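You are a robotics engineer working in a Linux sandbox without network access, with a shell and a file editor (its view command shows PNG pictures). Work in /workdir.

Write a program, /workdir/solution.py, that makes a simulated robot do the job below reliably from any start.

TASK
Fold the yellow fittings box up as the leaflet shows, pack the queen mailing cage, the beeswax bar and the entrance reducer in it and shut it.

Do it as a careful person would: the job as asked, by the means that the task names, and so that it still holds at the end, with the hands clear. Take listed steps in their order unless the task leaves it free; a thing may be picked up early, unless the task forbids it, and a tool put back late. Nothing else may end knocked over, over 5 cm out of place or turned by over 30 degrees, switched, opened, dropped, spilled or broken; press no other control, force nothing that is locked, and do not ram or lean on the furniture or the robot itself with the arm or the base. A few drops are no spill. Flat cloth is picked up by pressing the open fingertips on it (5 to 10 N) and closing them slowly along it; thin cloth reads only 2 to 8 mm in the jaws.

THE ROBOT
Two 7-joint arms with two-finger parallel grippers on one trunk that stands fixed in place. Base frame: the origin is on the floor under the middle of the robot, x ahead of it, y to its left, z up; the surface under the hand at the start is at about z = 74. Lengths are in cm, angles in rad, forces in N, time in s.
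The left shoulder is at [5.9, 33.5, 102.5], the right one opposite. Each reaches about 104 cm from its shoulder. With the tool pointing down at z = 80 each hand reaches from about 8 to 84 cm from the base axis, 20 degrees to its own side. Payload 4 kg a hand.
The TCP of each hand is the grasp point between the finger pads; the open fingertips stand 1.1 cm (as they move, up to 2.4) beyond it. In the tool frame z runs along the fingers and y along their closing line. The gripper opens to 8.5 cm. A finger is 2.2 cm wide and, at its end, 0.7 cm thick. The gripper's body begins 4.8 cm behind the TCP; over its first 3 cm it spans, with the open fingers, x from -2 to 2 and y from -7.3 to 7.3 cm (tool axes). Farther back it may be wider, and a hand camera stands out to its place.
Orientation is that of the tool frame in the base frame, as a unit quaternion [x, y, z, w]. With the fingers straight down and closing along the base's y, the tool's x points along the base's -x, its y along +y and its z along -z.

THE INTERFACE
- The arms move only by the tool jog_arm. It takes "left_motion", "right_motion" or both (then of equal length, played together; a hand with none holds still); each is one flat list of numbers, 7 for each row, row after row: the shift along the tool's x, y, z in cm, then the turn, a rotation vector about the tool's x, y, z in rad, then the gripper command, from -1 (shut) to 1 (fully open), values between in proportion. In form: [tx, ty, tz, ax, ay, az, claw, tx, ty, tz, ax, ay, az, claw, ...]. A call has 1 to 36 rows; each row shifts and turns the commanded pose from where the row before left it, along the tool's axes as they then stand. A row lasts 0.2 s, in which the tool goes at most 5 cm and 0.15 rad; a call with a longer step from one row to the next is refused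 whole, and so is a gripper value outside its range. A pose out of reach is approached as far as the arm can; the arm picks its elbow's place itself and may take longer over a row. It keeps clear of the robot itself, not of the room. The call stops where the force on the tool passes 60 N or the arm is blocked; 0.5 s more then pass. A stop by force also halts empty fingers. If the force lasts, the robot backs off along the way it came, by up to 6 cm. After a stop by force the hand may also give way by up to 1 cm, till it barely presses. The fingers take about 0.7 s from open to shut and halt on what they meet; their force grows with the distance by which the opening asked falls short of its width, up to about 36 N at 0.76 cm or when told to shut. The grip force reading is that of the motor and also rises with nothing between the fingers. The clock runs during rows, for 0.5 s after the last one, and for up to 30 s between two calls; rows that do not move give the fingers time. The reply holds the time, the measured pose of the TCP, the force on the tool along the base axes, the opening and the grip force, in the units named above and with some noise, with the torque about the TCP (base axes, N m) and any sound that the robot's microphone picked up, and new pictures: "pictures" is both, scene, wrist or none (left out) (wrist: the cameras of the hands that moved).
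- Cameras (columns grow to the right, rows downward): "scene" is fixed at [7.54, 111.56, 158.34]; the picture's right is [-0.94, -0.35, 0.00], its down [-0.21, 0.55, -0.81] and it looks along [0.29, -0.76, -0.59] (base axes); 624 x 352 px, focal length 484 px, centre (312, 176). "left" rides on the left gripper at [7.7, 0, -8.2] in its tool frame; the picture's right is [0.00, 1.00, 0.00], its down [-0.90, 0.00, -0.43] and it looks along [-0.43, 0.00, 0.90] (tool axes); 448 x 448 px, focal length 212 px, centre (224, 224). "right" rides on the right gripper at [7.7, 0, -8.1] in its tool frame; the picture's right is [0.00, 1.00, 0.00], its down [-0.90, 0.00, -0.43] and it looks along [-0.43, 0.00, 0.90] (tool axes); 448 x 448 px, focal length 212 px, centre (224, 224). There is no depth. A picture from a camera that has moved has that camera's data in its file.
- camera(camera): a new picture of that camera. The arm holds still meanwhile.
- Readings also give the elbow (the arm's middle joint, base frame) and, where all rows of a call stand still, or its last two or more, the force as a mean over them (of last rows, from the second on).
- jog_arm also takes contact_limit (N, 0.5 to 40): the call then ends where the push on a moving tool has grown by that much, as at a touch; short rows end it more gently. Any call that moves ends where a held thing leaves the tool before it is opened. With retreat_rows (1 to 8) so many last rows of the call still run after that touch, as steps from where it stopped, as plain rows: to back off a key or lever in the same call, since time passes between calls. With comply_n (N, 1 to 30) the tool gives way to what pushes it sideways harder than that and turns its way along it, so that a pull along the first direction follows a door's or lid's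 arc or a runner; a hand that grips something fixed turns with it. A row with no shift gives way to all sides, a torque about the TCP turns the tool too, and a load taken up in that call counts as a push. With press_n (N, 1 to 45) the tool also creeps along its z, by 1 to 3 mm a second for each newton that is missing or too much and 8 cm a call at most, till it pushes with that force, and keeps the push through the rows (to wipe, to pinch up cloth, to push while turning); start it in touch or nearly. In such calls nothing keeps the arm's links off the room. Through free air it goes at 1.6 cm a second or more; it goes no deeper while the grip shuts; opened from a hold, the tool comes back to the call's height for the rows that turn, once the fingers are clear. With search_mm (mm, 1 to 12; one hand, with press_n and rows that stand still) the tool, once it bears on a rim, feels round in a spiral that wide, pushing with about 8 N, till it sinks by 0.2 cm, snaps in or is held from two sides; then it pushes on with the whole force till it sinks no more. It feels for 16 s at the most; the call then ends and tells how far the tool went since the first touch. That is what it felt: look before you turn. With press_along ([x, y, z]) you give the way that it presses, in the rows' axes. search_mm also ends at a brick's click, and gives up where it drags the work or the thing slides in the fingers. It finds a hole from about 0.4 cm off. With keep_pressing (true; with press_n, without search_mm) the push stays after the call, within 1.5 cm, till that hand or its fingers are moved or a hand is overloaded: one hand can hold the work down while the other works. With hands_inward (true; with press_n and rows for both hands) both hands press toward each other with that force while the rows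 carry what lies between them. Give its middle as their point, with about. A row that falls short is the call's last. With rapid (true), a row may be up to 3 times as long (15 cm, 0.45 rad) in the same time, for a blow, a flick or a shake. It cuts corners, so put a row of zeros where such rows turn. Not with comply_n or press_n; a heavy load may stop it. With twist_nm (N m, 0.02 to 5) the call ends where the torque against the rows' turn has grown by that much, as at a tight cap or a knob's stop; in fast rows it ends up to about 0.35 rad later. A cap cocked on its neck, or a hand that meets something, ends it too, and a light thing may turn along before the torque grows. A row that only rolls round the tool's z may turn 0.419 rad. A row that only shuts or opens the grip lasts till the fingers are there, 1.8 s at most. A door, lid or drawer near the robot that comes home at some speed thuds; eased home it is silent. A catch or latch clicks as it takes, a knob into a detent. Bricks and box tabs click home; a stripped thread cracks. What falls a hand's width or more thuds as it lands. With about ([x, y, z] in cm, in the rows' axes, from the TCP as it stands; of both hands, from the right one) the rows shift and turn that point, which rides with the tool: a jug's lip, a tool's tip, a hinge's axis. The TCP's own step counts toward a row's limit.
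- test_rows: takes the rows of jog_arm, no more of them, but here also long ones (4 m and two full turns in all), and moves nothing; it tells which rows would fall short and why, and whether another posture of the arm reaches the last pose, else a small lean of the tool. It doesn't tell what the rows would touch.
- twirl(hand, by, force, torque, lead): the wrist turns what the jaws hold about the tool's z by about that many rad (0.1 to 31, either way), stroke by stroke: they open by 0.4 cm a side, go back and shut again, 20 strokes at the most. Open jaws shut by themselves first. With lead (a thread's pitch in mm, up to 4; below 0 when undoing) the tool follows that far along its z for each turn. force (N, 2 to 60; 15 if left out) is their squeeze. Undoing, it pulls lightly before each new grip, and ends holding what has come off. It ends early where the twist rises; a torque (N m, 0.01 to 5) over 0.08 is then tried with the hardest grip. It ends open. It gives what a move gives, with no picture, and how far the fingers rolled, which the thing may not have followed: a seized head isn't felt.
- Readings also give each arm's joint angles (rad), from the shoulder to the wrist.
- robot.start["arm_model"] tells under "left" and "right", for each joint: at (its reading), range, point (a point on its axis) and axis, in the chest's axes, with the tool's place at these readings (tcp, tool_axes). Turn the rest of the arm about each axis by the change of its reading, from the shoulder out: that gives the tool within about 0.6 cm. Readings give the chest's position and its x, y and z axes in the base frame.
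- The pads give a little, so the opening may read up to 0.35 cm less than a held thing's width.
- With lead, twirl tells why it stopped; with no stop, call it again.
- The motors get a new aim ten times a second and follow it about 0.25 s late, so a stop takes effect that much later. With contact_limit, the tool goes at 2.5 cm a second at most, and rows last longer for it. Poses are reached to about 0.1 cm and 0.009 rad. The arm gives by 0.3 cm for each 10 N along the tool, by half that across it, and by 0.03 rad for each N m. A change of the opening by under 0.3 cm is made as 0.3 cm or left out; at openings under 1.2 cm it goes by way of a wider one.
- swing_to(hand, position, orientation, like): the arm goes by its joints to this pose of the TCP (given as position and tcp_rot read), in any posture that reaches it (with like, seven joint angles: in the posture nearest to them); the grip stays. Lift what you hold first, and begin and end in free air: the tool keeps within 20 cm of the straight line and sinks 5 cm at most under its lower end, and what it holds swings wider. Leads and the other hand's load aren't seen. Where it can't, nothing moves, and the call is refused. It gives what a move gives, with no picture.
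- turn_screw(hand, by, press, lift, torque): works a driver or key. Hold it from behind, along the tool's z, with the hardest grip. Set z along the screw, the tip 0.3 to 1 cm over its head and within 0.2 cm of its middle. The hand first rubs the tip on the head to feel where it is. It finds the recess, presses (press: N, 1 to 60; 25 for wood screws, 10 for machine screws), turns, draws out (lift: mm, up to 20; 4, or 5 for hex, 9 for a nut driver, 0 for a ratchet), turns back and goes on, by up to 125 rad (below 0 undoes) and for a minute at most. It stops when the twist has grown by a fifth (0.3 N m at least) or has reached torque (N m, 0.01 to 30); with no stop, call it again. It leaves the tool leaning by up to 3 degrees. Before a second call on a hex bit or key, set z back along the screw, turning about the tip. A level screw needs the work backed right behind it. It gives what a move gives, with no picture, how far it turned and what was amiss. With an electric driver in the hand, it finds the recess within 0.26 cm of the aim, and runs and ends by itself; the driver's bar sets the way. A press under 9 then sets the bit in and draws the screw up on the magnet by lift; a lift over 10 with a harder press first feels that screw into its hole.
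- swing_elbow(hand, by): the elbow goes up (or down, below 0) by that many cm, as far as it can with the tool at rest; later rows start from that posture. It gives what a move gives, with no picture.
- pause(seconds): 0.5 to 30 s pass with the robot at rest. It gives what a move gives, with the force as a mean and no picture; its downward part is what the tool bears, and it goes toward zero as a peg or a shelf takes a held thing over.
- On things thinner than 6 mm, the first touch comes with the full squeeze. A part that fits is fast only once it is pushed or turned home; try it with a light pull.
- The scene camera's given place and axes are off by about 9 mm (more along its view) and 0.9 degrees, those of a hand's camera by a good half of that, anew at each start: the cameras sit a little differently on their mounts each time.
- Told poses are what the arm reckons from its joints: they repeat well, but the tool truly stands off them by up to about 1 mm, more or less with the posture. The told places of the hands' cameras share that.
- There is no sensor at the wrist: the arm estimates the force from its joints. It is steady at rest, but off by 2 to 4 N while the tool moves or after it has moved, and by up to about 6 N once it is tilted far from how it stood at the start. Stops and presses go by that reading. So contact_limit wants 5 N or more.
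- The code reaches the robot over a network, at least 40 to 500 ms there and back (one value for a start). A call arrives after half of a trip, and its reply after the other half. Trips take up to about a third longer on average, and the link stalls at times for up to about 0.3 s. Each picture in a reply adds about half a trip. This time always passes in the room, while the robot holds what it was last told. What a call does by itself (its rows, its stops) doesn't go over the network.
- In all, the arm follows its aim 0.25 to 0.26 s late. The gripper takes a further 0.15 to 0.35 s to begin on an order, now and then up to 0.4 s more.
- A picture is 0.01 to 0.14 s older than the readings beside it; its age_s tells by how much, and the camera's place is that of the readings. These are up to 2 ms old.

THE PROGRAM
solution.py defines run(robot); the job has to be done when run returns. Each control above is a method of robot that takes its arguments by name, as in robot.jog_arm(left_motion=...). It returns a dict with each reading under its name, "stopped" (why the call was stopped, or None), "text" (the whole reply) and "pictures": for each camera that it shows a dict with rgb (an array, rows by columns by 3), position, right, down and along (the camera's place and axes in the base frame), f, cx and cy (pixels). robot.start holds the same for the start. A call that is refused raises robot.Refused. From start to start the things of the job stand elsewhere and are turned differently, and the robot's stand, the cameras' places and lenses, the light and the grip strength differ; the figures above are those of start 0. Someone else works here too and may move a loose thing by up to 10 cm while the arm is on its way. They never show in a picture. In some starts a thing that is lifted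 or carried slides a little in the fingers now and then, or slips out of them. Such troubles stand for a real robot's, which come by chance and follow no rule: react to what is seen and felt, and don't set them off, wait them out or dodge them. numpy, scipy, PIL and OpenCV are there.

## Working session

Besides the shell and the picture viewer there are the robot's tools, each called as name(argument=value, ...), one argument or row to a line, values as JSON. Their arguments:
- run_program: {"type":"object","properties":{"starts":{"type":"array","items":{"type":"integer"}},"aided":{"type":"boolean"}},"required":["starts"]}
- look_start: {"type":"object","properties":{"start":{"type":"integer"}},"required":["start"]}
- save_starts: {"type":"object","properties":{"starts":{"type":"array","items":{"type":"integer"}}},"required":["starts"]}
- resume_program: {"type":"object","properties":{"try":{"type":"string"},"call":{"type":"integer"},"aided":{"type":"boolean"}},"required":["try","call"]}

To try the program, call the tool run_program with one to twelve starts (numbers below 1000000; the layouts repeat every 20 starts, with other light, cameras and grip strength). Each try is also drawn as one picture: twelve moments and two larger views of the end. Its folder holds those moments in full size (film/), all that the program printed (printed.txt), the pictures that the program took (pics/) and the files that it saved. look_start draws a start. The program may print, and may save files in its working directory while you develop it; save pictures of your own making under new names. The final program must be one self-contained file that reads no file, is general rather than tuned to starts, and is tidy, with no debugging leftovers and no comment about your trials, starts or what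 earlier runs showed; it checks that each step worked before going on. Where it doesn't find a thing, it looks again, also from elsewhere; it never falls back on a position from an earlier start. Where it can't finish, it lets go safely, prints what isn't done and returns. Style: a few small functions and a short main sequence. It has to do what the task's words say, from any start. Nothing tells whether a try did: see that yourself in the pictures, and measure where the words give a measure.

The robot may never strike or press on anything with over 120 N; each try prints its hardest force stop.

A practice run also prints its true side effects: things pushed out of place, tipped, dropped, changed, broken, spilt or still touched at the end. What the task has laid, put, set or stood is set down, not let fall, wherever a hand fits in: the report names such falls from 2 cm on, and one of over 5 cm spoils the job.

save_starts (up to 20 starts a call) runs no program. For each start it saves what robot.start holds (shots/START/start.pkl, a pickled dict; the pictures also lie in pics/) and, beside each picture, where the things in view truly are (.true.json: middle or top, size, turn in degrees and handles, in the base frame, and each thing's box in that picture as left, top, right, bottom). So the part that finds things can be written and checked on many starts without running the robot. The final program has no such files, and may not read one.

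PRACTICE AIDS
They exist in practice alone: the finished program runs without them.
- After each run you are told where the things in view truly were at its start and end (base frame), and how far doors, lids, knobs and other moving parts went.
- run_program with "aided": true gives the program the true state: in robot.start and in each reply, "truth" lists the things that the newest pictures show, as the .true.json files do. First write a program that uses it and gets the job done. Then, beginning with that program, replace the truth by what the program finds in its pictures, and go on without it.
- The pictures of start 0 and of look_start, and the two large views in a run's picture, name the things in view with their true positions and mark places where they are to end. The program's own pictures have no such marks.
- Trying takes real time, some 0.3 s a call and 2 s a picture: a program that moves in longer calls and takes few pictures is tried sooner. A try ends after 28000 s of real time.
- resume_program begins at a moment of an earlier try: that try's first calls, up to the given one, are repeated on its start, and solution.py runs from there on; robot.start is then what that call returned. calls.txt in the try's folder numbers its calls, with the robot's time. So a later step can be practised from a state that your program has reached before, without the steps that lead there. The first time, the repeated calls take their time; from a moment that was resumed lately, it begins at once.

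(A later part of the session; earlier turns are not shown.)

resume_program(
  try="083_start501",
  call=94,
)

```text
start 501: the program ran to its end; ended at 167 s after 1 calls; force stops 1, the hardest at 60 N; side effects: none; picture: runs/089_start501/film.png
truly, at the start (base frame, cm): yellow fittings box middle [37.9, 11.3, 74.1], turned 6.0 degrees; queen mailing cage middle [59.7, -7.0, 75.0], turned 42.0 degrees; yellow fittings box inside top [37.9, 11.5, 74.3], turned 6.0 degrees; beeswax bar middle [41.8, -13.8, 74.9], turned 21.0 degrees; entrance reducer middle [31.3, -18.1, 74.9], turned 115.0 degrees; yellow fittings box right back ear middle [47.8, 22.5, 74.1], turned to 0.0 degrees (shut 90.0, open 0.0); yellow fittings box right side middle [48.9, 12.5, 74.1], turned to 0.0 degrees (shut 90.0, open 0.0); fittings box leaflet middle [73.9, 23.1, 87.3], turned -101.0 degrees; yellow fittings box right lid wing middle [45.7, 32.2, 74.1], turned to 0.0 degrees (shut 90.0, open 0.0); yellow fittings box back wall middle [36.8, 21.3, 74.1], turned to -0.0 degrees (shut 90.0, open 0.0); yellow fittings box right front ear middle [50.0, 2.4, 74.1], turned to -0.0 degrees (shut 90.0, open 0.0); yellow fittings box lid middle [35.8, 30.8, 74.1], turned to 0.0 degrees (shut 90.0, open 0.0); yellow fittings box inner wall middle [39.6, -4.1, 74.1], turned to 0.0 degrees (shut 90.0, open 0.0); yellow fittings box front wall middle [39.0, 1.3, 74.1], turned to -0.0 degrees (shut 90.0, open 0.0); yellow fittings box wall top middle [39.3, -1.4, 74.1], turned to -0.0 degrees (shut 90.0, open 0.0); yellow fittings box left back ear middle [25.8, 20.1, 74.1], turned to 0.0 degrees (shut 90.0, open 0.0)
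truly, at the end (base frame, cm): yellow fittings box middle [42.5, 20.1, 74.2], turned 0.0 degrees; queen mailing cage middle [59.7, -7.0, 75.0], turned 42.0 degrees; yellow fittings box inside top [42.5, 20.3, 74.3], turned 0.0 degrees; beeswax bar middle [41.8, -13.8, 74.9], turned 21.0 degrees; entrance reducer middle [31.3, -18.1, 74.9], turned 115.0 degrees; yellow fittings box left side middle [31.4, 20.1, 74.2], turned to 0.0 degrees (shut 90.0, open 0.0); yellow fittings box right side middle [53.6, 20.2, 74.2], turned to 0.2 degrees (shut 90.0, open 0.0); yellow fittings box left back ear middle [31.4, 30.1, 74.2], turned to 0.1 degrees (shut 90.0, open 0.0); yellow fittings box left front ear middle [31.5, 9.9, 74.2], turned to 0.1 degrees (shut 90.0, open 0.0); yellow fittings box back wall middle [42.5, 30.2, 74.2], turned to -0.0 degrees (shut 90.0, open 0.0); yellow fittings box front wall middle [42.5, 10.1, 74.2], turned to 0.0 degrees (shut 90.0, open 0.0); yellow fittings box right back ear middle [53.5, 30.2, 74.2], turned to 0.1 degrees (shut 90.0, open 0.0); yellow fittings box right front ear middle [53.6, 9.9, 74.2], turned to 0.2 degrees (shut 90.0, open 0.0); yellow fittings box wall top middle [42.6, 7.3, 74.2], turned to 0.9 degrees (shut 90.0, open 0.0); yellow fittings box inner wall middle [42.6, 4.6, 74.2], turned to -0.0 degrees (shut 90.0, open 0.0); yellow fittings box lid middle [42.5, 39.8, 74.2], turned to -0.0 degrees (shut 90.0, open 0.0)
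truly, parts that move: yellow fittings box right back ear turns from 90 (shut) to 0 (open) degrees: 0 at the start, 0 to 0.1 on the way, 0.1 at the end; yellow fittings box right side turns from 90 (shut) to 0 (open) degrees: 0 at the start, 0 to 0.2 on the way, 0.2 at the end; yellow fittings box right lid wing turns from 90 (shut) to 0 (open) degrees: 0 at the start, 0 to 0.2 on the way, 0.2 at the end; yellow fittings box back wall turns from 90 (shut) to 0 (open) degrees: -0 at the start, -0.3 to 0.1 on the way, -0 at the end; yellow fittings box right front ear turns from 90 (shut) to 0 (open) degrees: -0 at the start, -0 to 0.2 on the way, 0.2 at the end; yellow fittings box lid turns from 90 (shut) to 0 (open) degrees: 0 at the start, -0.1 to 0.2 on the way, -0 at the end; yellow fittings box inner wall turns from 90 (shut) to 0 (open) degrees: 0 at the start, 0 to 0 on the way, -0 at the end; yellow fittings box front wall turns from 90 (shut) to 0 (open) degrees: -0 at the start, -0 to 0.1 on the way, 0 at the end
time_s: 166.9
left_position: [47.77, 20.16, 76.59]
left_tcp_rot: [1.0, 0.0, 0.003, -0.003]
left_force: [-0.3, -1.3, -0.7]
left_mean force: [-0.3, -1.29, -0.43]
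left_torque: [0.26, -0.12, -0.11]
left_grip_width: 4.52
left_gripper_force: 0.0
left_joint angles: [-0.148, 0.845, -0.693, 1.874, 0.815, 0.728, -1.023]
left_elbow: [36.8, 38.3, 130.69]
right_position: [27.77, 20.07, 76.36]
right_tcp_rot: [-0.004, 1.0, -0.002, -0.006]
right_force: [0.6, 0.1, -1.4]
right_mean force: [0.67, 0.05, -1.44]
right_torque: [-0.04, -0.18, -0.05]
right_grip_width: 2.99
right_gripper_force: 0.0
right_joint angles: [1.019, 0.956, -0.297, 1.339, 0.298, 0.897, 1.765]
right_elbow: [24.38, -4.09, 126.91]
left joints allow a turn about the tool's z of: [4.363, -3.491]
chest position: [0.01, -0.0, 102.49]
chest axes: [[1.0, 0.0, 0.0], [0.0, 1.0, 0.0], [0.0, 0.0, 1.0]]
stops so far: 1, the hardest at 60 N
```

```bash
cd /workdir && cat > solution.py <<'E'
def run(robot):
    print("\n".join(l for l in robot.start["text"].split("\n") if "chest" not in l and "rot" not in l))
E
```

```text
(no output)
```

resume_program(
  try="083_start501",
  call=93,
)

```text
start 501: the program ran to its end; ended at 165 s after 0 calls; force stops 1, the hardest at 60 N; side effects: kit box is still touched; picture: runs/090_start501/film.png
truly, at the start (base frame, cm): yellow fittings box middle [37.9, 11.3, 74.1], turned 6.0 degrees; queen mailing cage middle [59.7, -7.0, 75.0], turned 42.0 degrees; yellow fittings box inside top [37.9, 11.5, 74.3], turned 6.0 degrees; beeswax bar middle [41.8, -13.8, 74.9], turned 21.0 degrees; entrance reducer middle [31.3, -18.1, 74.9], turned 115.0 degrees; yellow fittings box right back ear middle [47.8, 22.5, 74.1], turned to 0.0 degrees (shut 90.0, open 0.0); yellow fittings box right side middle [48.9, 12.5, 74.1], turned to 0.0 degrees (shut 90.0, open 0.0); fittings box leaflet middle [73.9, 23.1, 87.3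], turned -101.0 degrees; yellow fittings box right lid wing middle [45.7, 32.2, 74.1], turned to 0.0 degrees (shut 90.0, open 0.0); yellow fittings box back wall middle [36.8, 21.3, 74.1], turned to -0.0 degrees (shut 90.0, open 0.0); yellow fittings box right front ear middle [50.0, 2.4, 74.1], turned to -0.0 degrees (shut 90.0, open 0.0); yellow fittings box lid middle [35.8, 30.8, 74.1], turned to 0.0 degrees (shut 90.0, open 0.0); yellow fittings box inner wall middle [39.6, -4.1, 74.1], turned to 0.0 degrees (shut 90.0, open 0.0); yellow fittings box front wall middle [39.0, 1.3, 74.1], turned to -0.0 degrees (shut 90.0, open 0.0); yellow fittings box wall top middle [39.3, -1.4, 74.1], turned to -0.0 degrees (shut 90.0, open 0.0); yellow fittings box left back ear middle [25.8, 20.1, 74.1], turned to 0.0 degrees (shut 90.0, open 0.0)
truly, at the end (base frame, cm): yellow fittings box middle [42.5, 20.2, 74.1], turned 0.0 degrees; queen mailing cage middle [59.7, -7.0, 75.0], turned 42.0 degrees; yellow fittings box inside top [42.5, 20.3, 74.3], turned 0.0 degrees; beeswax bar middle [41.8, -13.8, 74.9], turned 21.0 degrees; entrance reducer middle [31.3, -18.1, 74.9], turned 115.0 degrees; yellow fittings box left side middle [31.4, 20.1, 74.2], turned to 0.0 degrees (shut 90.0, open 0.0); yellow fittings box right side middle [53.6, 20.2, 74.2], turned to 0.2 degrees (shut 90.0, open 0.0); yellow fittings box left back ear middle [31.4, 30.1, 74.2], turned to 0.1 degrees (shut 90.0, open 0.0); yellow fittings box left front ear middle [31.5, 9.9, 74.2], turned to 0.1 degrees (shut 90.0, open 0.0); yellow fittings box front wall middle [42.5, 10.1, 74.2], turned to 0.0 degrees (shut 90.0, open 0.0); yellow fittings box back wall middle [42.5, 30.2, 74.1], turned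 to 0.0 degrees (shut 90.0, open 0.0); yellow fittings box right back ear middle [53.5, 30.2, 74.2], turned to 0.1 degrees (shut 90.0, open 0.0); yellow fittings box right front ear middle [53.6, 10.0, 74.2], turned to 0.2 degrees (shut 90.0, open 0.0); yellow fittings box wall top middle [42.5, 7.3, 74.2], turned to 0.9 degrees (shut 90.0, open 0.0); yellow fittings box inner wall middle [42.6, 4.7, 74.2], turned to -0.0 degrees (shut 90.0, open 0.0); yellow fittings box lid middle [42.4, 39.8, 74.1], turned to -0.0 degrees (shut 90.0, open 0.0)
truly, parts that move: yellow fittings box right back ear turns from 90 (shut) to 0 (open) degrees: 0 at the start, 0 to 0.1 on the way, 0.1 at the end; yellow fittings box right side turns from 90 (shut) to 0 (open) degrees: 0 at the start, 0 to 0.2 on the way, 0.2 at the end; yellow fittings box right lid wing turns from 90 (shut) to 0 (open) degrees: 0 at the start, 0 to 0.2 on the way, 0.2 at the end; yellow fittings box back wall turns from 90 (shut) to 0 (open) degrees: -0 at the start, -0.3 to 0.1 on the way, 0 at the end; yellow fittings box right front ear turns from 90 (shut) to 0 (open) degrees: -0 at the start, -0 to 0.2 on the way, 0.2 at the end; yellow fittings box lid turns from 90 (shut) to 0 (open) degrees: 0 at the start, -0.1 to 0.2 on the way, -0 at the end; yellow fittings box inner wall turns from 90 (shut) to 0 (open) degrees: 0 at the start, 0 to 0 on the way, -0 at the end; yellow fittings box front wall turns from 90 (shut) to 0 (open) degrees: -0 at the start, -0 to 0.1 on the way, 0 at the end
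time_s: 165.0
left_position: [47.73, 20.16, 76.66]
left_force: [-1.4, -1.1, 2.8]
left_torque: [0.28, 0.11, -0.13]
left_grip_width: 2.81
left_gripper_force: 0.0
left_joint angles: [-0.147, 0.843, -0.695, 1.874, 0.813, 0.73, -1.025]
left_elbow: [36.69, 38.19, 130.8]
right_position: [27.74, 20.08, 76.37]
right_force: [0.0, -0.5, -1.9]
right_torque: [0.04, -0.27, -0.09]
right_grip_width: 2.99
right_gripper_force: 0.1
right_joint angles: [1.019, 0.956, -0.297, 1.339, 0.297, 0.899, 1.765]
right_elbow: [24.42, -4.12, 126.89]
right joints allow a turn about the tool's z of: [5.76, -1.745]
stops so far: 1, the hardest at 60 N
stopped in row 7 (left hand): the force on the tool passed its limit at 60 N (the readings are from after the stop); the commanded pose is now the measured one
```

resume_program(
  try="083_start501",
  call=92,
)

```text
start 501: the program ran to its end; ended at 163 s after 0 calls; force stops 0; side effects: kit box is still touched; picture: runs/091_start501/film.png
truly, at the start (base frame, cm): yellow fittings box middle [37.9, 11.3, 74.1], turned 6.0 degrees; queen mailing cage middle [59.7, -7.0, 75.0], turned 42.0 degrees; yellow fittings box inside top [37.9, 11.5, 74.3], turned 6.0 degrees; beeswax bar middle [41.8, -13.8, 74.9], turned 21.0 degrees; entrance reducer middle [31.3, -18.1, 74.9], turned 115.0 degrees; yellow fittings box right back ear middle [47.8, 22.5, 74.1], turned to 0.0 degrees (shut 90.0, open 0.0); yellow fittings box right side middle [48.9, 12.5, 74.1], turned to 0.0 degrees (shut 90.0, open 0.0); fittings box leaflet middle [73.9, 23.1, 87.3], turned -101.0 degrees; yellow fittings box right lid wing middle [45.7, 32.2, 74.1], turned to 0.0 degrees (shut 90.0, open 0.0); yellow fittings box back wall middle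 [36.8, 21.3, 74.1], turned to -0.0 degrees (shut 90.0, open 0.0); yellow fittings box right front ear middle [50.0, 2.4, 74.1], turned to -0.0 degrees (shut 90.0, open 0.0); yellow fittings box lid middle [35.8, 30.8, 74.1], turned to 0.0 degrees (shut 90.0, open 0.0); yellow fittings box inner wall middle [39.6, -4.1, 74.1], turned to 0.0 degrees (shut 90.0, open 0.0); yellow fittings box front wall middle [39.0, 1.3, 74.1], turned to -0.0 degrees (shut 90.0, open 0.0); yellow fittings box wall top middle [39.3, -1.4, 74.1], turned to -0.0 degrees (shut 90.0, open 0.0); yellow fittings box left back ear middle [25.8, 20.1, 74.1], turned to 0.0 degrees (shut 90.0, open 0.0)
truly, at the end (base frame, cm): yellow fittings box middle [42.1, 20.2, 74.1], turned 0.0 degrees; queen mailing cage middle [59.7, -7.0, 75.0], turned 42.0 degrees; yellow fittings box inside top [42.1, 20.3, 74.3], turned 0.0 degrees; beeswax bar middle [41.8, -13.8, 74.9], turned 21.0 degrees; entrance reducer middle [31.3, -18.1, 74.9], turned 115.0 degrees; yellow fittings box left side middle [31.0, 20.1, 74.2], turned to 0.1 degrees (shut 90.0, open 0.0); yellow fittings box right side middle [53.1, 20.2, 74.1], turned to 0.1 degrees (shut 90.0, open 0.0); yellow fittings box left back ear middle [31.0, 30.1, 74.2], turned to 0.1 degrees (shut 90.0, open 0.0); yellow fittings box left front ear middle [31.1, 9.9, 74.2], turned to 0.1 degrees (shut 90.0, open 0.0); yellow fittings box front wall middle [42.1, 10.1, 74.2], turned to 0.1 degrees (shut 90.0, open 0.0); yellow fittings box right back ear middle [53.1, 30.2, 74.2], turned to 0.1 degrees (shut 90.0, open 0.0); yellow fittings box back wall middle [42.0, 30.2, 74.1], turned to 0.1 degrees (shut 90.0, open 0.0); yellow fittings box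 right front ear middle [53.2, 10.0, 74.2], turned to 0.1 degrees (shut 90.0, open 0.0); yellow fittings box wall top middle [42.1, 7.3, 74.2], turned to 0.9 degrees (shut 90.0, open 0.0); yellow fittings box inner wall middle [42.2, 4.7, 74.2], turned to -0.0 degrees (shut 90.0, open 0.0); yellow fittings box lid middle [42.0, 39.8, 74.2], turned to -0.1 degrees (shut 90.0, open 0.0)
truly, parts that move: yellow fittings box right back ear turns from 90 (shut) to 0 (open) degrees: 0 at the start, 0 to 0.1 on the way, 0.1 at the end; yellow fittings box right side turns from 90 (shut) to 0 (open) degrees: 0 at the start, 0 to 0.1 on the way, 0.1 at the end; yellow fittings box right lid wing turns from 90 (shut) to 0 (open) degrees: 0 at the start, 0 to 0.2 on the way, 0.2 at the end; yellow fittings box back wall turns from 90 (shut) to 0 (open) degrees: -0 at the start, -0.3 to 0.1 on the way, 0.1 at the end; yellow fittings box right front ear turns from 90 (shut) to 0 (open) degrees: -0 at the start, -0 to 0.1 on the way, 0.1 at the end; yellow fittings box lid turns from 90 (shut) to 0 (open) degrees: 0 at the start, -0.1 to 0.2 on the way, -0.1 at the end; yellow fittings box inner wall turns from 90 (shut) to 0 (open) degrees: 0 at the start, 0 to 0 on the way, -0 at the end; yellow fittings box front wall turns from 90 (shut) to 0 (open) degrees: -0 at the start, -0 to 0.1 on the way, 0.1 at the end
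time_s: 162.7
left_position: [47.56, 20.16, 76.58]
left_force: [-7.3, 0.5, 29.4]
left_still pressing with: 30
left_torque: [0.41, 0.09, -0.04]
left_grip_width: 2.96
left_gripper_force: 5.9
left_joint angles: [-0.147, 0.846, -0.695, 1.876, 0.817, 0.731, -1.03]
left_elbow: [36.79, 38.19, 130.7]
right_position: [26.38, 20.02, 76.32]
right_force: [1.4, 0.5, -1.0]
right_torque: [-0.02, -0.05, -0.03]
right_grip_width: 2.99
right_gripper_force: 0.1
right_joint angles: [1.051, 0.941, -0.283, 1.374, 0.3, 0.871, 1.73]
right_elbow: [23.42, -3.92, 127.39]
right joints allow a turn about the tool's z of: [5.76, -1.745]
stopped in row 5 (right hand): the force on the tool changed by as much as was asked; the commanded pose now lies on the row's line, as far along as the tool got
```

```bash
cd /workdir && dev/mk3 final && awk 'length>120' solution.py; diff dev/final_v5.py solution.py; cp solution.py dev/final_v6.py
```

```text
254a255,265
> TOPS = (8.25, 3.25, 2.2), (7.95, 3.0, 2.1), (8.25, 1.85, 3.6)  # of the cage, the wax and a bar on its side
> 
> 
> def in_frame(points, place):
>     return (points - place[:2]) @ turn(z=place[2])[:2, :2]
> 
> 
> def outline(place, half_u, half_v, height):
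>     """The corners of a level rectangle about a place (x, y, heading)."""
>     corners = both_halves((half_u, -half_v), (half_u, half_v))
>     return slab(corners, height, turn(z=place[2]), [*place[:2], TABLE], None)[0][1]
293a305,336
> def edge_lines(view):
>     """Which way the picture's edges run, as complex numbers of twice that angle; soft edges count for little."""
>     colours = cv2.GaussianBlur(np.dstack([view.rgb, view.rgb @ np.float32([2, -2, 0])]), (0, 0), 1)
>     slopes = cv2.Sobel(colours, -1, 0, 1) - 1j * cv2.Sobel(colours, -1, 1, 0)
>     lines = np.sum(slopes ** 2, axis=2) / (cv2.GaussianBlur(np.sum(abs(slopes) ** 2, axis=2), (0, 0), 5) + 40 ** 2)
>     return view.clear * lines / np.maximum(abs(lines), 1)
> 
> 
> def outline_scores(view, lines, middles, heading):
>     """How well all four sides of a bar's top are seen, for each of the tops and each of the middles."""
>     axes, sides = turn(z=heading), []
>     for along, across in ((0, 1), (1, 0)):
>         way = complex(*view.project(middles.mean(0) + axes[:, along]) - view.project(middles.mean(0)))
>         alike = cv2.dilate(np.float32(np.real(lines * np.conj(way) / way)), np.ones((3, 3)))
>         for end in (-0.5, 0.5):
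>             side = np.eye(3)[[along, across, 2]].T @ [np.linspace(-0.35, 0.35, 5), [end] * 5, [1] * 5]
>             sides.append([pick(alike, view.project(middles[:, None] + side.T * top @ axes.T)).mean(1) for top in TOPS])
>     return (np.min(sides, axis=0) + np.mean(sides, axis=0)) / 2
> 
> 
> def bars_in_tray(view, box):
>     """The places of bars in the folded box, told by their outlines, as colours mislead there."""
>     middles = table_grid(*np.add.outer(box.place[:2], np.arange(-7, 7, 0.3))).reshape(-1, 3)
>     lines, headings = edge_lines(view), box.place[2] + np.arange(0, 180, 6)
>     scores = np.array([outline_scores(view, lines, middles, heading).max(axis=0) for heading in headings])
>     while scores.max() > 0.85:
>         row, column = np.unravel_index(scores.argmax(), scores.shape)
>         place = np.array([*middles[column, :2], headings[row]])
>         yield place
>         scores[:, np.all(abs(in_frame(middles[:, :2], place)) < [7, 2.4], axis=1)] = 0
> 
> 
297c340,345
<     mask = kind.mask(view, painted).astype(np.float32)
---
>     mask, things = kind.mask(view, painted).astype(np.float32), []
>     if kind is BAR and box.angles:
>         for place in bars_in_tray(view, box):
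>             top = view.project(outline(place, 3, 1, 2.2)[None])
>             things.append(Thing(np.median(pick(red - blue, top)), kind, place))
>         cv2.fillConvexPoly(mask, np.int32(view.project(outline(box.place, 8.65, 7.65, 5))), 0)
303d350
<     things = []
1083,1086d1129
< 
< def in_frame(points, place):
<     return (points - place[:2]) @ turn(z=place[2])[:2, :2]
< 
```

run_program(
  starts=[710,711,712,713,714,715,716,717,718,719],
)

```text
start 710: the program ran to its end; ended at 1278 s after 626 calls; force stops 0; side effects: none; picture: runs/092_start710/film.png
truly, at the start (base frame, cm): yellow fittings box middle [53.2, 2.5, 74.1], turned -2.0 degrees; queen mailing cage middle [50.1, -25.2, 75.0], turned -111.0 degrees; yellow fittings box inside top [53.2, 2.6, 74.3], turned -2.0 degrees; beeswax bar middle [34.5, -13.0, 74.9], turned -53.0 degrees; entrance reducer middle [60.3, -26.2, 74.9], turned -124.0 degrees; yellow fittings box back wall middle [53.6, 12.5, 74.1], turned to -0.0 degrees (shut 90.0, open 0.0); fittings box leaflet middle [77.1, 6.5, 87.3], turned -88.0 degrees; yellow fittings box right side middle [64.3, 2.1, 74.1], turned to 0.0 degrees (shut 90.0, open 0.0); yellow fittings box right back ear middle [64.6, 12.1, 74.1], turned to 0.0 degrees (shut 90.0, open 0.0); yellow fittings box left side middle [42.2, 2.9, 74.1], turned to 0.0 degrees (shut 90.0, open 0.0); yellow fittings box left back ear middle [42.6, 12.9, 74.1], turned to 0.0 degrees (shut 90.0, open 0.0); yellow fittings box inner wall middle [52.7, -13.0, 74.1], turned to 0.0 degrees (shut 90.0, open 0.0); yellow fittings box front wall middle [52.9, -7.6, 74.1], turned to -0.0 degrees (shut 90.0, open 0.0); yellow fittings box lid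 middle [53.9, 22.1, 74.1], turned to 0.0 degrees (shut 90.0, open 0.0); yellow fittings box wall top middle [52.8, -10.3, 74.1], turned to -0.0 degrees (shut 90.0, open 0.0); yellow fittings box right lid wing middle [64.0, 22.0, 74.1], turned to 0.0 degrees (shut 90.0, open 0.0)
truly, at the end (base frame, cm): yellow fittings box inside top [44.2, 15.1, 74.3], turned -1.0 degrees; yellow fittings box wall top middle [44.1, 7.6, 79.0], turned to 88.3 degrees (shut 90.0, open 0.0); yellow fittings box front wall middle [44.1, 7.2, 76.6], turned to 89.4 degrees (shut 90.0, open 0.0); yellow fittings box lid flap middle [44.1, 8.4, 76.4], turned to 84.8 degrees (shut 90.0, open 0.0); yellow fittings box lid middle [44.2, 15.6, 78.7], turned to 94.8 degrees (shut 90.0, open 0.0); yellow fittings box back wall middle [44.3, 22.7, 76.6], turned to 87.5 degrees (shut 90.0, open 0.0); yellow fittings box right side middle [52.8, 14.8, 76.6], turned to 89.6 degrees (shut 90.0, open 0.0); yellow fittings box right lid wing middle [52.4, 15.3, 76.8], turned to 88.4 degrees (shut 90.0, open 0.0); yellow fittings box left lid wing middle [35.9, 15.5, 76.8], turned to 88.3 degrees (shut 90.0, open 0.0); yellow fittings box left side middle [35.5, 15.0, 76.6], turned to 89.6 degrees (shut 90.0, open 0.0); fittings box leaflet middle [77.1, 6.5, 87.3], turned -88.0 degrees; slotted separator middle [49.0, 73.5, 78.7], turned -90.0 degrees; follower board middle [54.0, 73.5, 81.7], turned -90.0 degrees; wedge middle [36.7, 74.0, 79.1], turned -90.0 degrees; board rack middle [51.5, 73.5, 76.1], turned -90.0 degrees
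truly, parts that move: yellow fittings box back wall turns from 90 (shut) to 0 (open) degrees: -0 at the start, -2 to 90.5 on the way, 87.5 at the end; yellow fittings box right side turns from 90 (shut) to 0 (open) degrees: 0 at the start, 0 to 159.4 on the way, 89.6 at the end; yellow fittings box right back ear turns from 90 (shut) to 0 (open) degrees: 0 at the start, -71.8 to 90.1 on the way, 89.5 at the end; yellow fittings box left side turns from 90 (shut) to 0 (open) degrees: 0 at the start, 0 to 157.8 on the way, 89.6 at the end; yellow fittings box left back ear turns from 90 (shut) to 0 (open) degrees: 0 at the start, -66.3 to 89.5 on the way, 89.5 at the end; yellow fittings box inner wall turns from 90 (shut) to 0 (open) degrees: 0 at the start, 0 to 120.6 on the way, 90.8 at the end; yellow fittings box front wall turns from 90 (shut) to 0 (open) degrees: -0 at the start, -0.1 to 92.6 on the way, 89.4 at the end; yellow fittings box lid turns from 90 (shut) to 0 (open) degrees: 0 at the start, -0.5 to 94.8 on the way, 94.8 at the end
pack: stopped in row 10 (right hand): the held thing left the tool; the commanded pose is now the measured one
The box is folded, packed and shut.

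start 711: the program ran to its end; ended at 1262 s after 634 calls; force stops 1, the hardest at 60 N; side effects: none; picture: runs/092_start711/film.png
truly, at the start (base frame, cm): yellow fittings box middle [43.8, 11.0, 74.1], turned 28.0 degrees; queen mailing cage middle [42.5, -15.1, 75.0], turned -83.0 degrees; yellow fittings box inside top [43.8, 11.2, 74.3], turned 28.0 degrees; beeswax bar middle [62.2, -10.3, 74.9], turned -44.0 degrees; entrance reducer middle [52.9, -15.4, 74.9], turned -81.0 degrees; yellow fittings box right side middle [53.7, 16.2, 74.1], turned to 0.0 degrees (shut 90.0, open 0.0); yellow fittings box right back ear middle [49.0, 25.0, 74.1], turned to 0.0 degrees (shut 90.0, open 0.0); yellow fittings box right front ear middle [58.4, 7.1, 74.1], turned to -0.0 degrees (shut 90.0, open 0.0); yellow fittings box back wall middle [39.2, 20.0, 74.1], turned to -0.0 degrees (shut 90.0, open 0.0); yellow fittings box front wall middle [48.5, 2.1, 74.1], turned to -0.0 degrees (shut 90.0, open 0.0); yellow fittings box wall top middle [49.8, -0.3, 74.1], turned to -0.0 degrees (shut 90.0, open 0.0); yellow fittings box inner wall middle [51.0, -2.7, 74.1], turned to 0.0 degrees (shut 90.0, open 0.0); fittings box leaflet middle [78.3, 18.5, 87.3], turned -97.0 degrees; yellow fittings box right lid wing middle [43.5, 33.3, 74.1], turned to 0.0 degrees (shut 90.0, open 0.0); yellow fittings box left side middle [34.0, 5.9, 74.1], turned to 0.0 degrees (shut 90.0, open 0.0); yellow fittings box lid middle [34.8, 28.4, 74.1], turned to -0.0 degrees (shut 90.0, open 0.0)
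truly, at the end (base frame, cm): yellow fittings box inside top [43.9, 20.0, 74.3], turned 1.0 degrees; yellow fittings box wall top middle [44.0, 12.5, 79.0], turned to 88.3 degrees (shut 90.0, open 0.0); yellow fittings box front wall middle [44.0, 12.1, 76.6], turned to 89.4 degrees (shut 90.0, open 0.0); yellow fittings box inner wall middle [44.0, 12.8, 76.6], turned to 91.0 degrees (shut 90.0, open 0.0); yellow fittings box lid flap middle [44.0, 13.3, 76.4], turned to 84.6 degrees (shut 90.0, open 0.0); yellow fittings box lid middle [43.9, 20.5, 78.7], turned to 94.8 degrees (shut 90.0, open 0.0); yellow fittings box back wall middle [43.8, 27.6, 76.6], turned to 87.5 degrees (shut 90.0, open 0.0); yellow fittings box right side middle [52.6, 19.9, 76.6], turned to 89.6 degrees (shut 90.0, open 0.0); yellow fittings box right lid wing middle [52.1, 20.4, 76.8], turned to 88.4 degrees (shut 90.0, open 0.0); yellow fittings box left lid wing middle [35.6, 20.2, 76.8], turned to 88.3 degrees (shut 90.0, open 0.0); yellow fittings box left side middle [35.2, 19.7, 76.6], turned to 89.6 degrees (shut 90.0, open 0.0); fittings box leaflet middle [78.3, 18.5, 87.3], turned -97.0 degrees
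truly, parts that move: yellow fittings box right side turns from 90 (shut) to 0 (open) degrees: 0 at the start, 0 to 160.1 on the way, 89.6 at the end; yellow fittings box right back ear turns from 90 (shut) to 0 (open) degrees: 0 at the start, -74.6 to 90.1 on the way, 89.5 at the end; yellow fittings box right front ear turns from 90 (shut) to 0 (open) degrees: -0 at the start, -74.6 to 106.8 on the way, 89.6 at the end; yellow fittings box back wall turns from 90 (shut) to 0 (open) degrees: -0 at the start, -1.7 to 90.5 on the way, 87.5 at the end; yellow fittings box front wall turns from 90 (shut) to 0 (open) degrees: -0 at the start, -0 to 92.5 on the way, 89.4 at the end; yellow fittings box wall top turns from 90 (shut) to 0 (open) degrees: -0 at the start, -0 to 90.3 on the way, 88.3 at the end; yellow fittings box inner wall turns from 90 (shut) to 0 (open) degrees: 0 at the start, 0 to 121.3 on the way, 91 at the end; yellow fittings box right lid wing turns from 90 (shut) to 0 (open) degrees: 0 at the start, 0 to 110.5 on the way, 88.4 at the end
clear_away: the thing is not between the fingers
fold_side: stopped in row 7 (left hand): the force on the tool passed its limit at 60 N (the readings are from after the stop); the commanded pose is now the measured one
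The box is folded, packed and shut.

start 712: the program ran to its end; ended at 1494 s after 641 calls; force stops 0; side effects: none; picture: runs/092_start712/film.png
truly, at the start (base frame, cm): yellow fittings box middle [37.6, 18.3, 74.1], turned 23.0 degrees; queen mailing cage middle [27.5, -2.7, 75.0], turned -174.0 degrees; yellow fittings box inside top [37.5, 18.5, 74.3], turned 23.0 degrees; beeswax bar middle [44.5, -7.2, 74.9], turned 97.0 degrees; entrance reducer middle [55.9, 1.3, 74.9], turned -113.0 degrees; yellow fittings box inner wall middle [43.6, 4.0, 74.1], turned to 0.0 degrees (shut 90.0, open 0.0); yellow fittings box wall top middle [42.5, 6.5, 74.1], turned to -0.0 degrees (shut 90.0, open 0.0); yellow fittings box right back ear middle [43.9, 31.8, 74.1], turned to 0.0 degrees (shut 90.0, open 0.0); yellow fittings box right side middle [47.8, 22.6, 74.1], turned to 0.0 degrees (shut 90.0, open 0.0); fittings box leaflet middle [68.3, 35.0, 87.3], turned -74.0 degrees; yellow fittings box front wall middle [41.5, 9.0, 74.1], turned to -0.0 degrees (shut 90.0, open 0.0); yellow fittings box left front ear middle [31.4, 4.6, 74.1], turned to -0.0 degrees (shut 90.0, open 0.0); yellow fittings box back wall middle [33.7, 27.6, 74.1], turned to -0.0 degrees (shut 90.0, open 0.0); yellow fittings box right lid wing middle [39.2, 40.6, 74.1], turned to 0.0 degrees (shut 90.0, open 0.0); yellow fittings box right front ear middle [51.7, 13.1, 74.1], turned to -0.0 degrees (shut 90.0, open 0.0); yellow fittings box lid middle [30.0, 36.4, 74.1], turned to 0.0 degrees (shut 90.0, open 0.0)
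truly, at the end (base frame, cm): yellow fittings box inside top [37.3, 20.3, 74.3], turned 1.0 degrees; yellow fittings box wall top middle [37.3, 12.8, 78.9], turned to 91.7 degrees (shut 90.0, open 0.0); yellow fittings box front wall middle [37.4, 12.5, 76.6], turned to 89.4 degrees (shut 90.0, open 0.0); yellow fittings box inner wall middle [37.3, 13.2, 76.6], turned to 87.5 degrees (shut 90.0, open 0.0); yellow fittings box lid flap middle [37.3, 13.6, 76.4], turned to 84.7 degrees (shut 90.0, open 0.0); yellow fittings box lid middle [37.3, 20.9, 78.6], turned to 94.9 degrees (shut 90.0, open 0.0); yellow fittings box back wall middle [37.2, 27.9, 76.6], turned to 87.5 degrees (shut 90.0, open 0.0); yellow fittings box right side middle [45.9, 20.3, 76.6], turned to 89.6 degrees (shut 90.0, open 0.0); yellow fittings box right lid wing middle [45.5, 20.7, 76.8], turned to 87.9 degrees (shut 90.0, open 0.0); yellow fittings box left lid wing middle [29.0, 20.6, 76.8], turned to 87.9 degrees (shut 90.0, open 0.0); yellow fittings box left side middle [28.6, 20.1, 76.6], turned to 89.6 degrees (shut 90.0, open 0.0); fittings box leaflet middle [68.3, 35.0, 87.3], turned -74.0 degrees
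truly, parts that move: yellow fittings box inner wall turns from 90 (shut) to 0 (open) degrees: 0 at the start, 0 to 120.1 on the way, 87.5 at the end; yellow fittings box wall top turns from 90 (shut) to 0 (open) degrees: -0 at the start, -0 to 95 on the way, 91.7 at the end; yellow fittings box right back ear turns from 90 (shut) to 0 (open) degrees: 0 at the start, -74 to 90 on the way, 89.4 at the end; yellow fittings box right side turns from 90 (shut) to 0 (open) degrees: 0 at the start, 0 to 159.9 on the way, 89.6 at the end; yellow fittings box front wall turns from 90 (shut) to 0 (open) degrees: -0 at the start, -0.1 to 92 on the way, 89.4 at the end; yellow fittings box left front ear turns from 90 (shut) to 0 (open) degrees: -0 at the start, -71.3 to 104.6 on the way, 89.6 at the end; yellow fittings box back wall turns from 90 (shut) to 0 (open) degrees: -0 at the start, -1.6 to 90.5 on the way, 87.5 at the end; yellow fittings box right lid wing turns from 90 (shut) to 0 (open) degrees: 0 at the start, 0 to 110.7 on the way, 87.9 at the end
The box is folded, packed and shut.

start 713: the program ran to its end; ended at 1214 s after 554 calls; force stops 0; side effects: none; picture: runs/092_start713/film.png
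truly, at the start (base frame, cm): yellow fittings box middle [42.0, 14.2, 74.1], turned 16.0 degrees; queen mailing cage middle [49.8, -12.6, 75.0], turned -171.0 degrees; yellow fittings box inside top [41.9, 14.3, 74.3], turned 16.0 degrees; beeswax bar middle [61.2, -16.7, 74.9], turned -165.0 degrees; entrance reducer middle [47.5, -7.2, 74.9], turned -179.0 degrees; yellow fittings box right side middle [52.6, 17.3, 74.1], turned to 0.0 degrees (shut 90.0, open 0.0); yellow fittings box back wall middle [39.1, 23.8, 74.1], turned to -0.0 degrees (shut 90.0, open 0.0); yellow fittings box front wall middle [44.8, 4.5, 74.1], turned to -0.0 degrees (shut 90.0, open 0.0); yellow fittings box inner wall middle [46.4, -0.7, 74.1], turned to 0.0 degrees (shut 90.0, open 0.0); yellow fittings box left side middle [31.4, 11.1, 74.1], turned to 0.0 degrees (shut 90.0, open 0.0); yellow fittings box wall top middle [45.6, 1.9, 74.1], turned to -0.0 degrees (shut 90.0, open 0.0); yellow fittings box right back ear middle [49.8, 26.9, 74.1], turned to 0.0 degrees (shut 90.0, open 0.0); yellow fittings box right front ear middle [55.5, 7.5, 74.1], turned to -0.0 degrees (shut 90.0, open 0.0); yellow fittings box left back ear middle [28.6, 20.7, 74.1], turned to 0.0 degrees (shut 90.0, open 0.0); yellow fittings box left front ear middle [34.3, 1.2, 74.1], turned to -0.0 degrees (shut 90.0, open 0.0); yellow fittings box lid middle [36.4, 33.0, 74.1], turned to 0.0 degrees (shut 90.0, open 0.0)
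truly, at the end (base frame, cm): yellow fittings box inside top [43.0, 20.2, 74.3], turned 0.0 degrees; yellow fittings box wall top middle [43.0, 12.7, 79.0], turned to 89.8 degrees (shut 90.0, open 0.0); yellow fittings box front wall middle [43.0, 12.3, 76.6], turned to 89.4 degrees (shut 90.0, open 0.0); yellow fittings box inner wall middle [43.0, 13.0, 76.6], turned to 89.3 degrees (shut 90.0, open 0.0); yellow fittings box lid flap middle [43.0, 13.5, 76.6], turned to 85.6 degrees (shut 90.0, open 0.0); yellow fittings box lid middle [43.0, 20.7, 78.8], turned to 94.0 degrees (shut 90.0, open 0.0); yellow fittings box back wall middle [42.9, 27.8, 76.6], turned to 87.4 degrees (shut 90.0, open 0.0); yellow fittings box right side middle [51.6, 20.1, 76.6], turned to 89.5 degrees (shut 90.0, open 0.0); yellow fittings box left lid wing middle [34.7, 20.4, 76.9], turned to 88.2 degrees (shut 90.0, open 0.0); yellow fittings box left side middle [34.3, 20.0, 76.6], turned to 89.5 degrees (shut 90.0, open 0.0); fittings box leaflet middle [74.0, 29.5, 87.3], turned -93.0 degrees
truly, parts that move: yellow fittings box right side turns from 90 (shut) to 0 (open) degrees: 0 at the start, 0 to 160 on the way, 89.5 at the end; yellow fittings box back wall turns from 90 (shut) to 0 (open) degrees: -0 at the start, -1.5 to 90.5 on the way, 87.4 at the end; yellow fittings box front wall turns from 90 (shut) to 0 (open) degrees: -0 at the start, -0.1 to 92.3 on the way, 89.4 at the end; yellow fittings box inner wall turns from 90 (shut) to 0 (open) degrees: 0 at the start, -0.3 to 118.8 on the way, 89.3 at the end; yellow fittings box left side turns from 90 (shut) to 0 (open) degrees: 0 at the start, 0 to 158.6 on the way, 89.5 at the end; yellow fittings box wall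 top turns from 90 (shut) to 0 (open) degrees: -0 at the start, -0 to 92.4 on the way, 89.8 at the end; yellow fittings box right back ear turns from 90 (shut) to 0 (open) degrees: 0 at the start, -74.6 to 90 on the way, 89.4 at the end; yellow fittings box right front ear turns from 90 (shut) to 0 (open) degrees: -0 at the start, -74.6 to 105.1 on the way, 89.6 at the end
The box is folded, packed and shut.

start 714: the program ran to its end; ended at 1284 s after 608 calls; force stops 0; side effects: none; picture: runs/092_start714/film.png
truly, at the start (base frame, cm): yellow fittings box middle [42.9, 17.8, 74.1], turned -26.0 degrees; queen mailing cage middle [46.0, -13.7, 75.0], turned 101.0 degrees; yellow fittings box inside top [42.9, 17.9, 74.3], turned -26.0 degrees; beeswax bar middle [63.9, -2.9, 74.9], turned 176.0 degrees; entrance reducer middle [43.9, -1.2, 75.2], turned 69.0 degrees; yellow fittings box lid middle [51.5, 35.4, 74.1], turned to 0.0 degrees (shut 90.0, open 0.0); yellow fittings box right lid wing middle [60.6, 31.3, 74.1], turned to 0.0 degrees (shut 90.0, open 0.0); yellow fittings box back wall middle [47.3, 26.8, 74.1], turned to -0.0 degrees (shut 90.0, open 0.0); yellow fittings box right back ear middle [57.2, 21.9, 74.1], turned to 0.0 degrees (shut 90.0, open 0.0); yellow fittings box lid flap middle [55.4, 43.6, 74.1], turned to 0.0 degrees (shut 90.0, open 0.0); yellow fittings box left lid wing middle [42.6, 40.1, 74.1], turned to 0.0 degrees (shut 90.0, open 0.0); yellow fittings box left back ear middle [37.3, 31.6, 74.1], turned to 0.0 degrees (shut 90.0, open 0.0); yellow fittings box right side middle [52.8, 12.9, 74.1], turned to 0.0 degrees (shut 90.0, open 0.0); fittings box leaflet middle [82.5, 25.0,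 87.3], turned -81.0 degrees; yellow fittings box left side middle [32.9, 22.6, 74.1], turned to -0.0 degrees (shut 90.0, open 0.0); yellow fittings box right front ear middle [48.3, 3.7, 74.1], turned to -0.0 degrees (shut 90.0, open 0.0)
truly, at the end (base frame, cm): yellow fittings box inside top [44.1, 20.2, 74.3], turned 0.0 degrees; yellow fittings box wall top middle [44.1, 12.7, 79.0], turned to 90.1 degrees (shut 90.0, open 0.0); yellow fittings box front wall middle [44.1, 12.4, 76.6], turned to 89.4 degrees (shut 90.0, open 0.0); yellow fittings box lid flap middle [44.1, 13.5, 76.7], turned to 86.1 degrees (shut 90.0, open 0.0); yellow fittings box inner wall middle [44.1, 13.1, 76.6], turned to 89.0 degrees (shut 90.0, open 0.0); yellow fittings box lid middle [44.1, 20.8, 78.8], turned to 93.6 degrees (shut 90.0, open 0.0); yellow fittings box back wall middle [44.2, 27.8, 76.6], turned to 87.4 degrees (shut 90.0, open 0.0); yellow fittings box right lid wing middle [52.4, 20.5, 77.0], turned to 88.2 degrees (shut 90.0, open 0.0); yellow fittings box right side middle [52.8, 20.0, 76.6], turned to 89.4 degrees (shut 90.0, open 0.0); yellow fittings box left lid wing middle [35.9, 20.5, 77.0], turned to 88.3 degrees (shut 90.0, open 0.0); yellow fittings box left side middle [35.5, 20.1, 76.6], turned to 89.4 degrees (shut 90.0, open 0.0); fittings box leaflet middle [82.5, 25.0, 87.3], turned -81.0 degrees
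truly, parts that move: yellow fittings box lid turns from 90 (shut) to 0 (open) degrees: 0 at the start, -0.5 to 93.6 on the way, 93.6 at the end; yellow fittings box right lid wing turns from 90 (shut) to 0 (open) degrees: 0 at the start, 0 to 109.1 on the way, 88.2 at the end; yellow fittings box back wall turns from 90 (shut) to 0 (open) degrees: -0 at the start, -1.2 to 90.5 on the way, 87.4 at the end; yellow fittings box right back ear turns from 90 (shut) to 0 (open) degrees: 0 at the start, -74.1 to 90.1 on the way, 89.4 at the end; yellow fittings box lid flap turns from 90 (shut) to 0 (open) degrees: 0 at the start, 0 to 100.8 on the way, 86.1 at the end; yellow fittings box left lid wing turns from 90 (shut) to 0 (open) degrees: 0 at the start, 0 to 111.5 on the way, 88.3 at the end; yellow fittings box left back ear turns from 90 (shut) to 0 (open) degrees: 0 at the start, -74.1 to 89.4 on the way, 89.4 at the end; yellow fittings box right side turns from 90 (shut) to 0 (open) degrees: 0 at the start, 0 to 160 on the way, 89.4 at the end
The box is folded, packed and shut.

start 715: the program ran to its end; ended at 1329 s after 574 calls; force stops 0; side effects: none; picture: runs/092_start715/film.png
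truly, at the start (base frame, cm): yellow fittings box middle [47.7, 9.1, 74.1], turned -17.0 degrees; queen mailing cage middle [34.6, -13.4, 75.0], turned -100.0 degrees; yellow fittings box inside top [47.8, 9.2, 74.3], turned -17.0 degrees; beeswax bar middle [48.8, -16.7, 74.9], turned -59.0 degrees; entrance reducer middle [72.4, -8.4, 74.9], turned -179.0 degrees; yellow fittings box back wall middle [50.6, 18.7, 74.1], turned to -0.0 degrees (shut 90.0, open 0.0); yellow fittings box right back ear middle [61.2, 15.5, 74.1], turned to 0.0 degrees (shut 90.0, open 0.0); yellow fittings box right side middle [58.4, 5.9, 74.1], turned to 0.0 degrees (shut 90.0, open 0.0); yellow fittings box lid middle [53.3, 27.9, 74.1], turned to 0.0 degrees (shut 90.0, open 0.0); yellow fittings box left back ear middle [40.0, 21.8, 74.1], turned to 0.0 degrees (shut 90.0, open 0.0); yellow fittings box left side middle [37.1, 12.2, 74.1], turned to 0.0 degrees (shut 90.0, open 0.0); yellow fittings box right lid wing middle [63.0, 25.3, 74.1], turned to 0.0 degrees (shut 90.0, open 0.0); yellow fittings box front wall middle [44.9, -0.6, 74.1], turned to -0.0 degrees (shut 90.0, open 0.0); yellow fittings box right front ear middle [55.4, -3.9, 74.1], turned to -0.0 degrees (shut 90.0, open 0.0); yellow fittings box wall top middle [44.1, -3.2, 74.1], turned to -0.0 degrees (shut 90.0, open 0.0); fittings box leaflet middle [80.1, 16.1, 87.3], turned -86.0 degrees
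truly, at the end (base frame, cm): yellow fittings box inside top [43.8, 20.1, 74.3], turned -1.0 degrees; yellow fittings box wall top middle [43.7, 12.6, 78.9], turned to 91.8 degrees (shut 90.0, open 0.0); yellow fittings box front wall middle [43.7, 12.2, 76.6], turned to 89.4 degrees (shut 90.0, open 0.0); yellow fittings box inner wall middle [43.7, 13.0, 76.6], turned to 87.5 degrees (shut 90.0, open 0.0); yellow fittings box lid flap middle [43.7, 13.4, 76.6], turned to 85.4 degrees (shut 90.0, open 0.0); yellow fittings box lid middle [43.8, 20.6, 78.7], turned to 94.2 degrees (shut 90.0, open 0.0); yellow fittings box back wall middle [43.9, 27.7, 76.6], turned to 87.4 degrees (shut 90.0, open 0.0); yellow fittings box right lid wing middle [52.0, 20.3, 76.9], turned to 87.9 degrees (shut 90.0, open 0.0); yellow fittings box right side middle [52.4, 19.8, 76.6], turned to 89.5 degrees (shut 90.0, open 0.0); yellow fittings box left lid wing middle [35.5, 20.5, 76.9], turned to 87.9 degrees (shut 90.0, open 0.0); yellow fittings box left side middle [35.1, 20.0, 76.6], turned to 89.5 degrees (shut 90.0, open 0.0); fittings box leaflet middle [80.1, 16.1, 87.3], turned -86.0 degrees; slotted separator middle [54.0, 78.5, 78.7], turned -90.0 degrees; follower board middle [59.0, 78.5, 81.7], turned -90.0 degrees; board rack middle [56.5, 78.5, 76.1], turned -90.0 degrees
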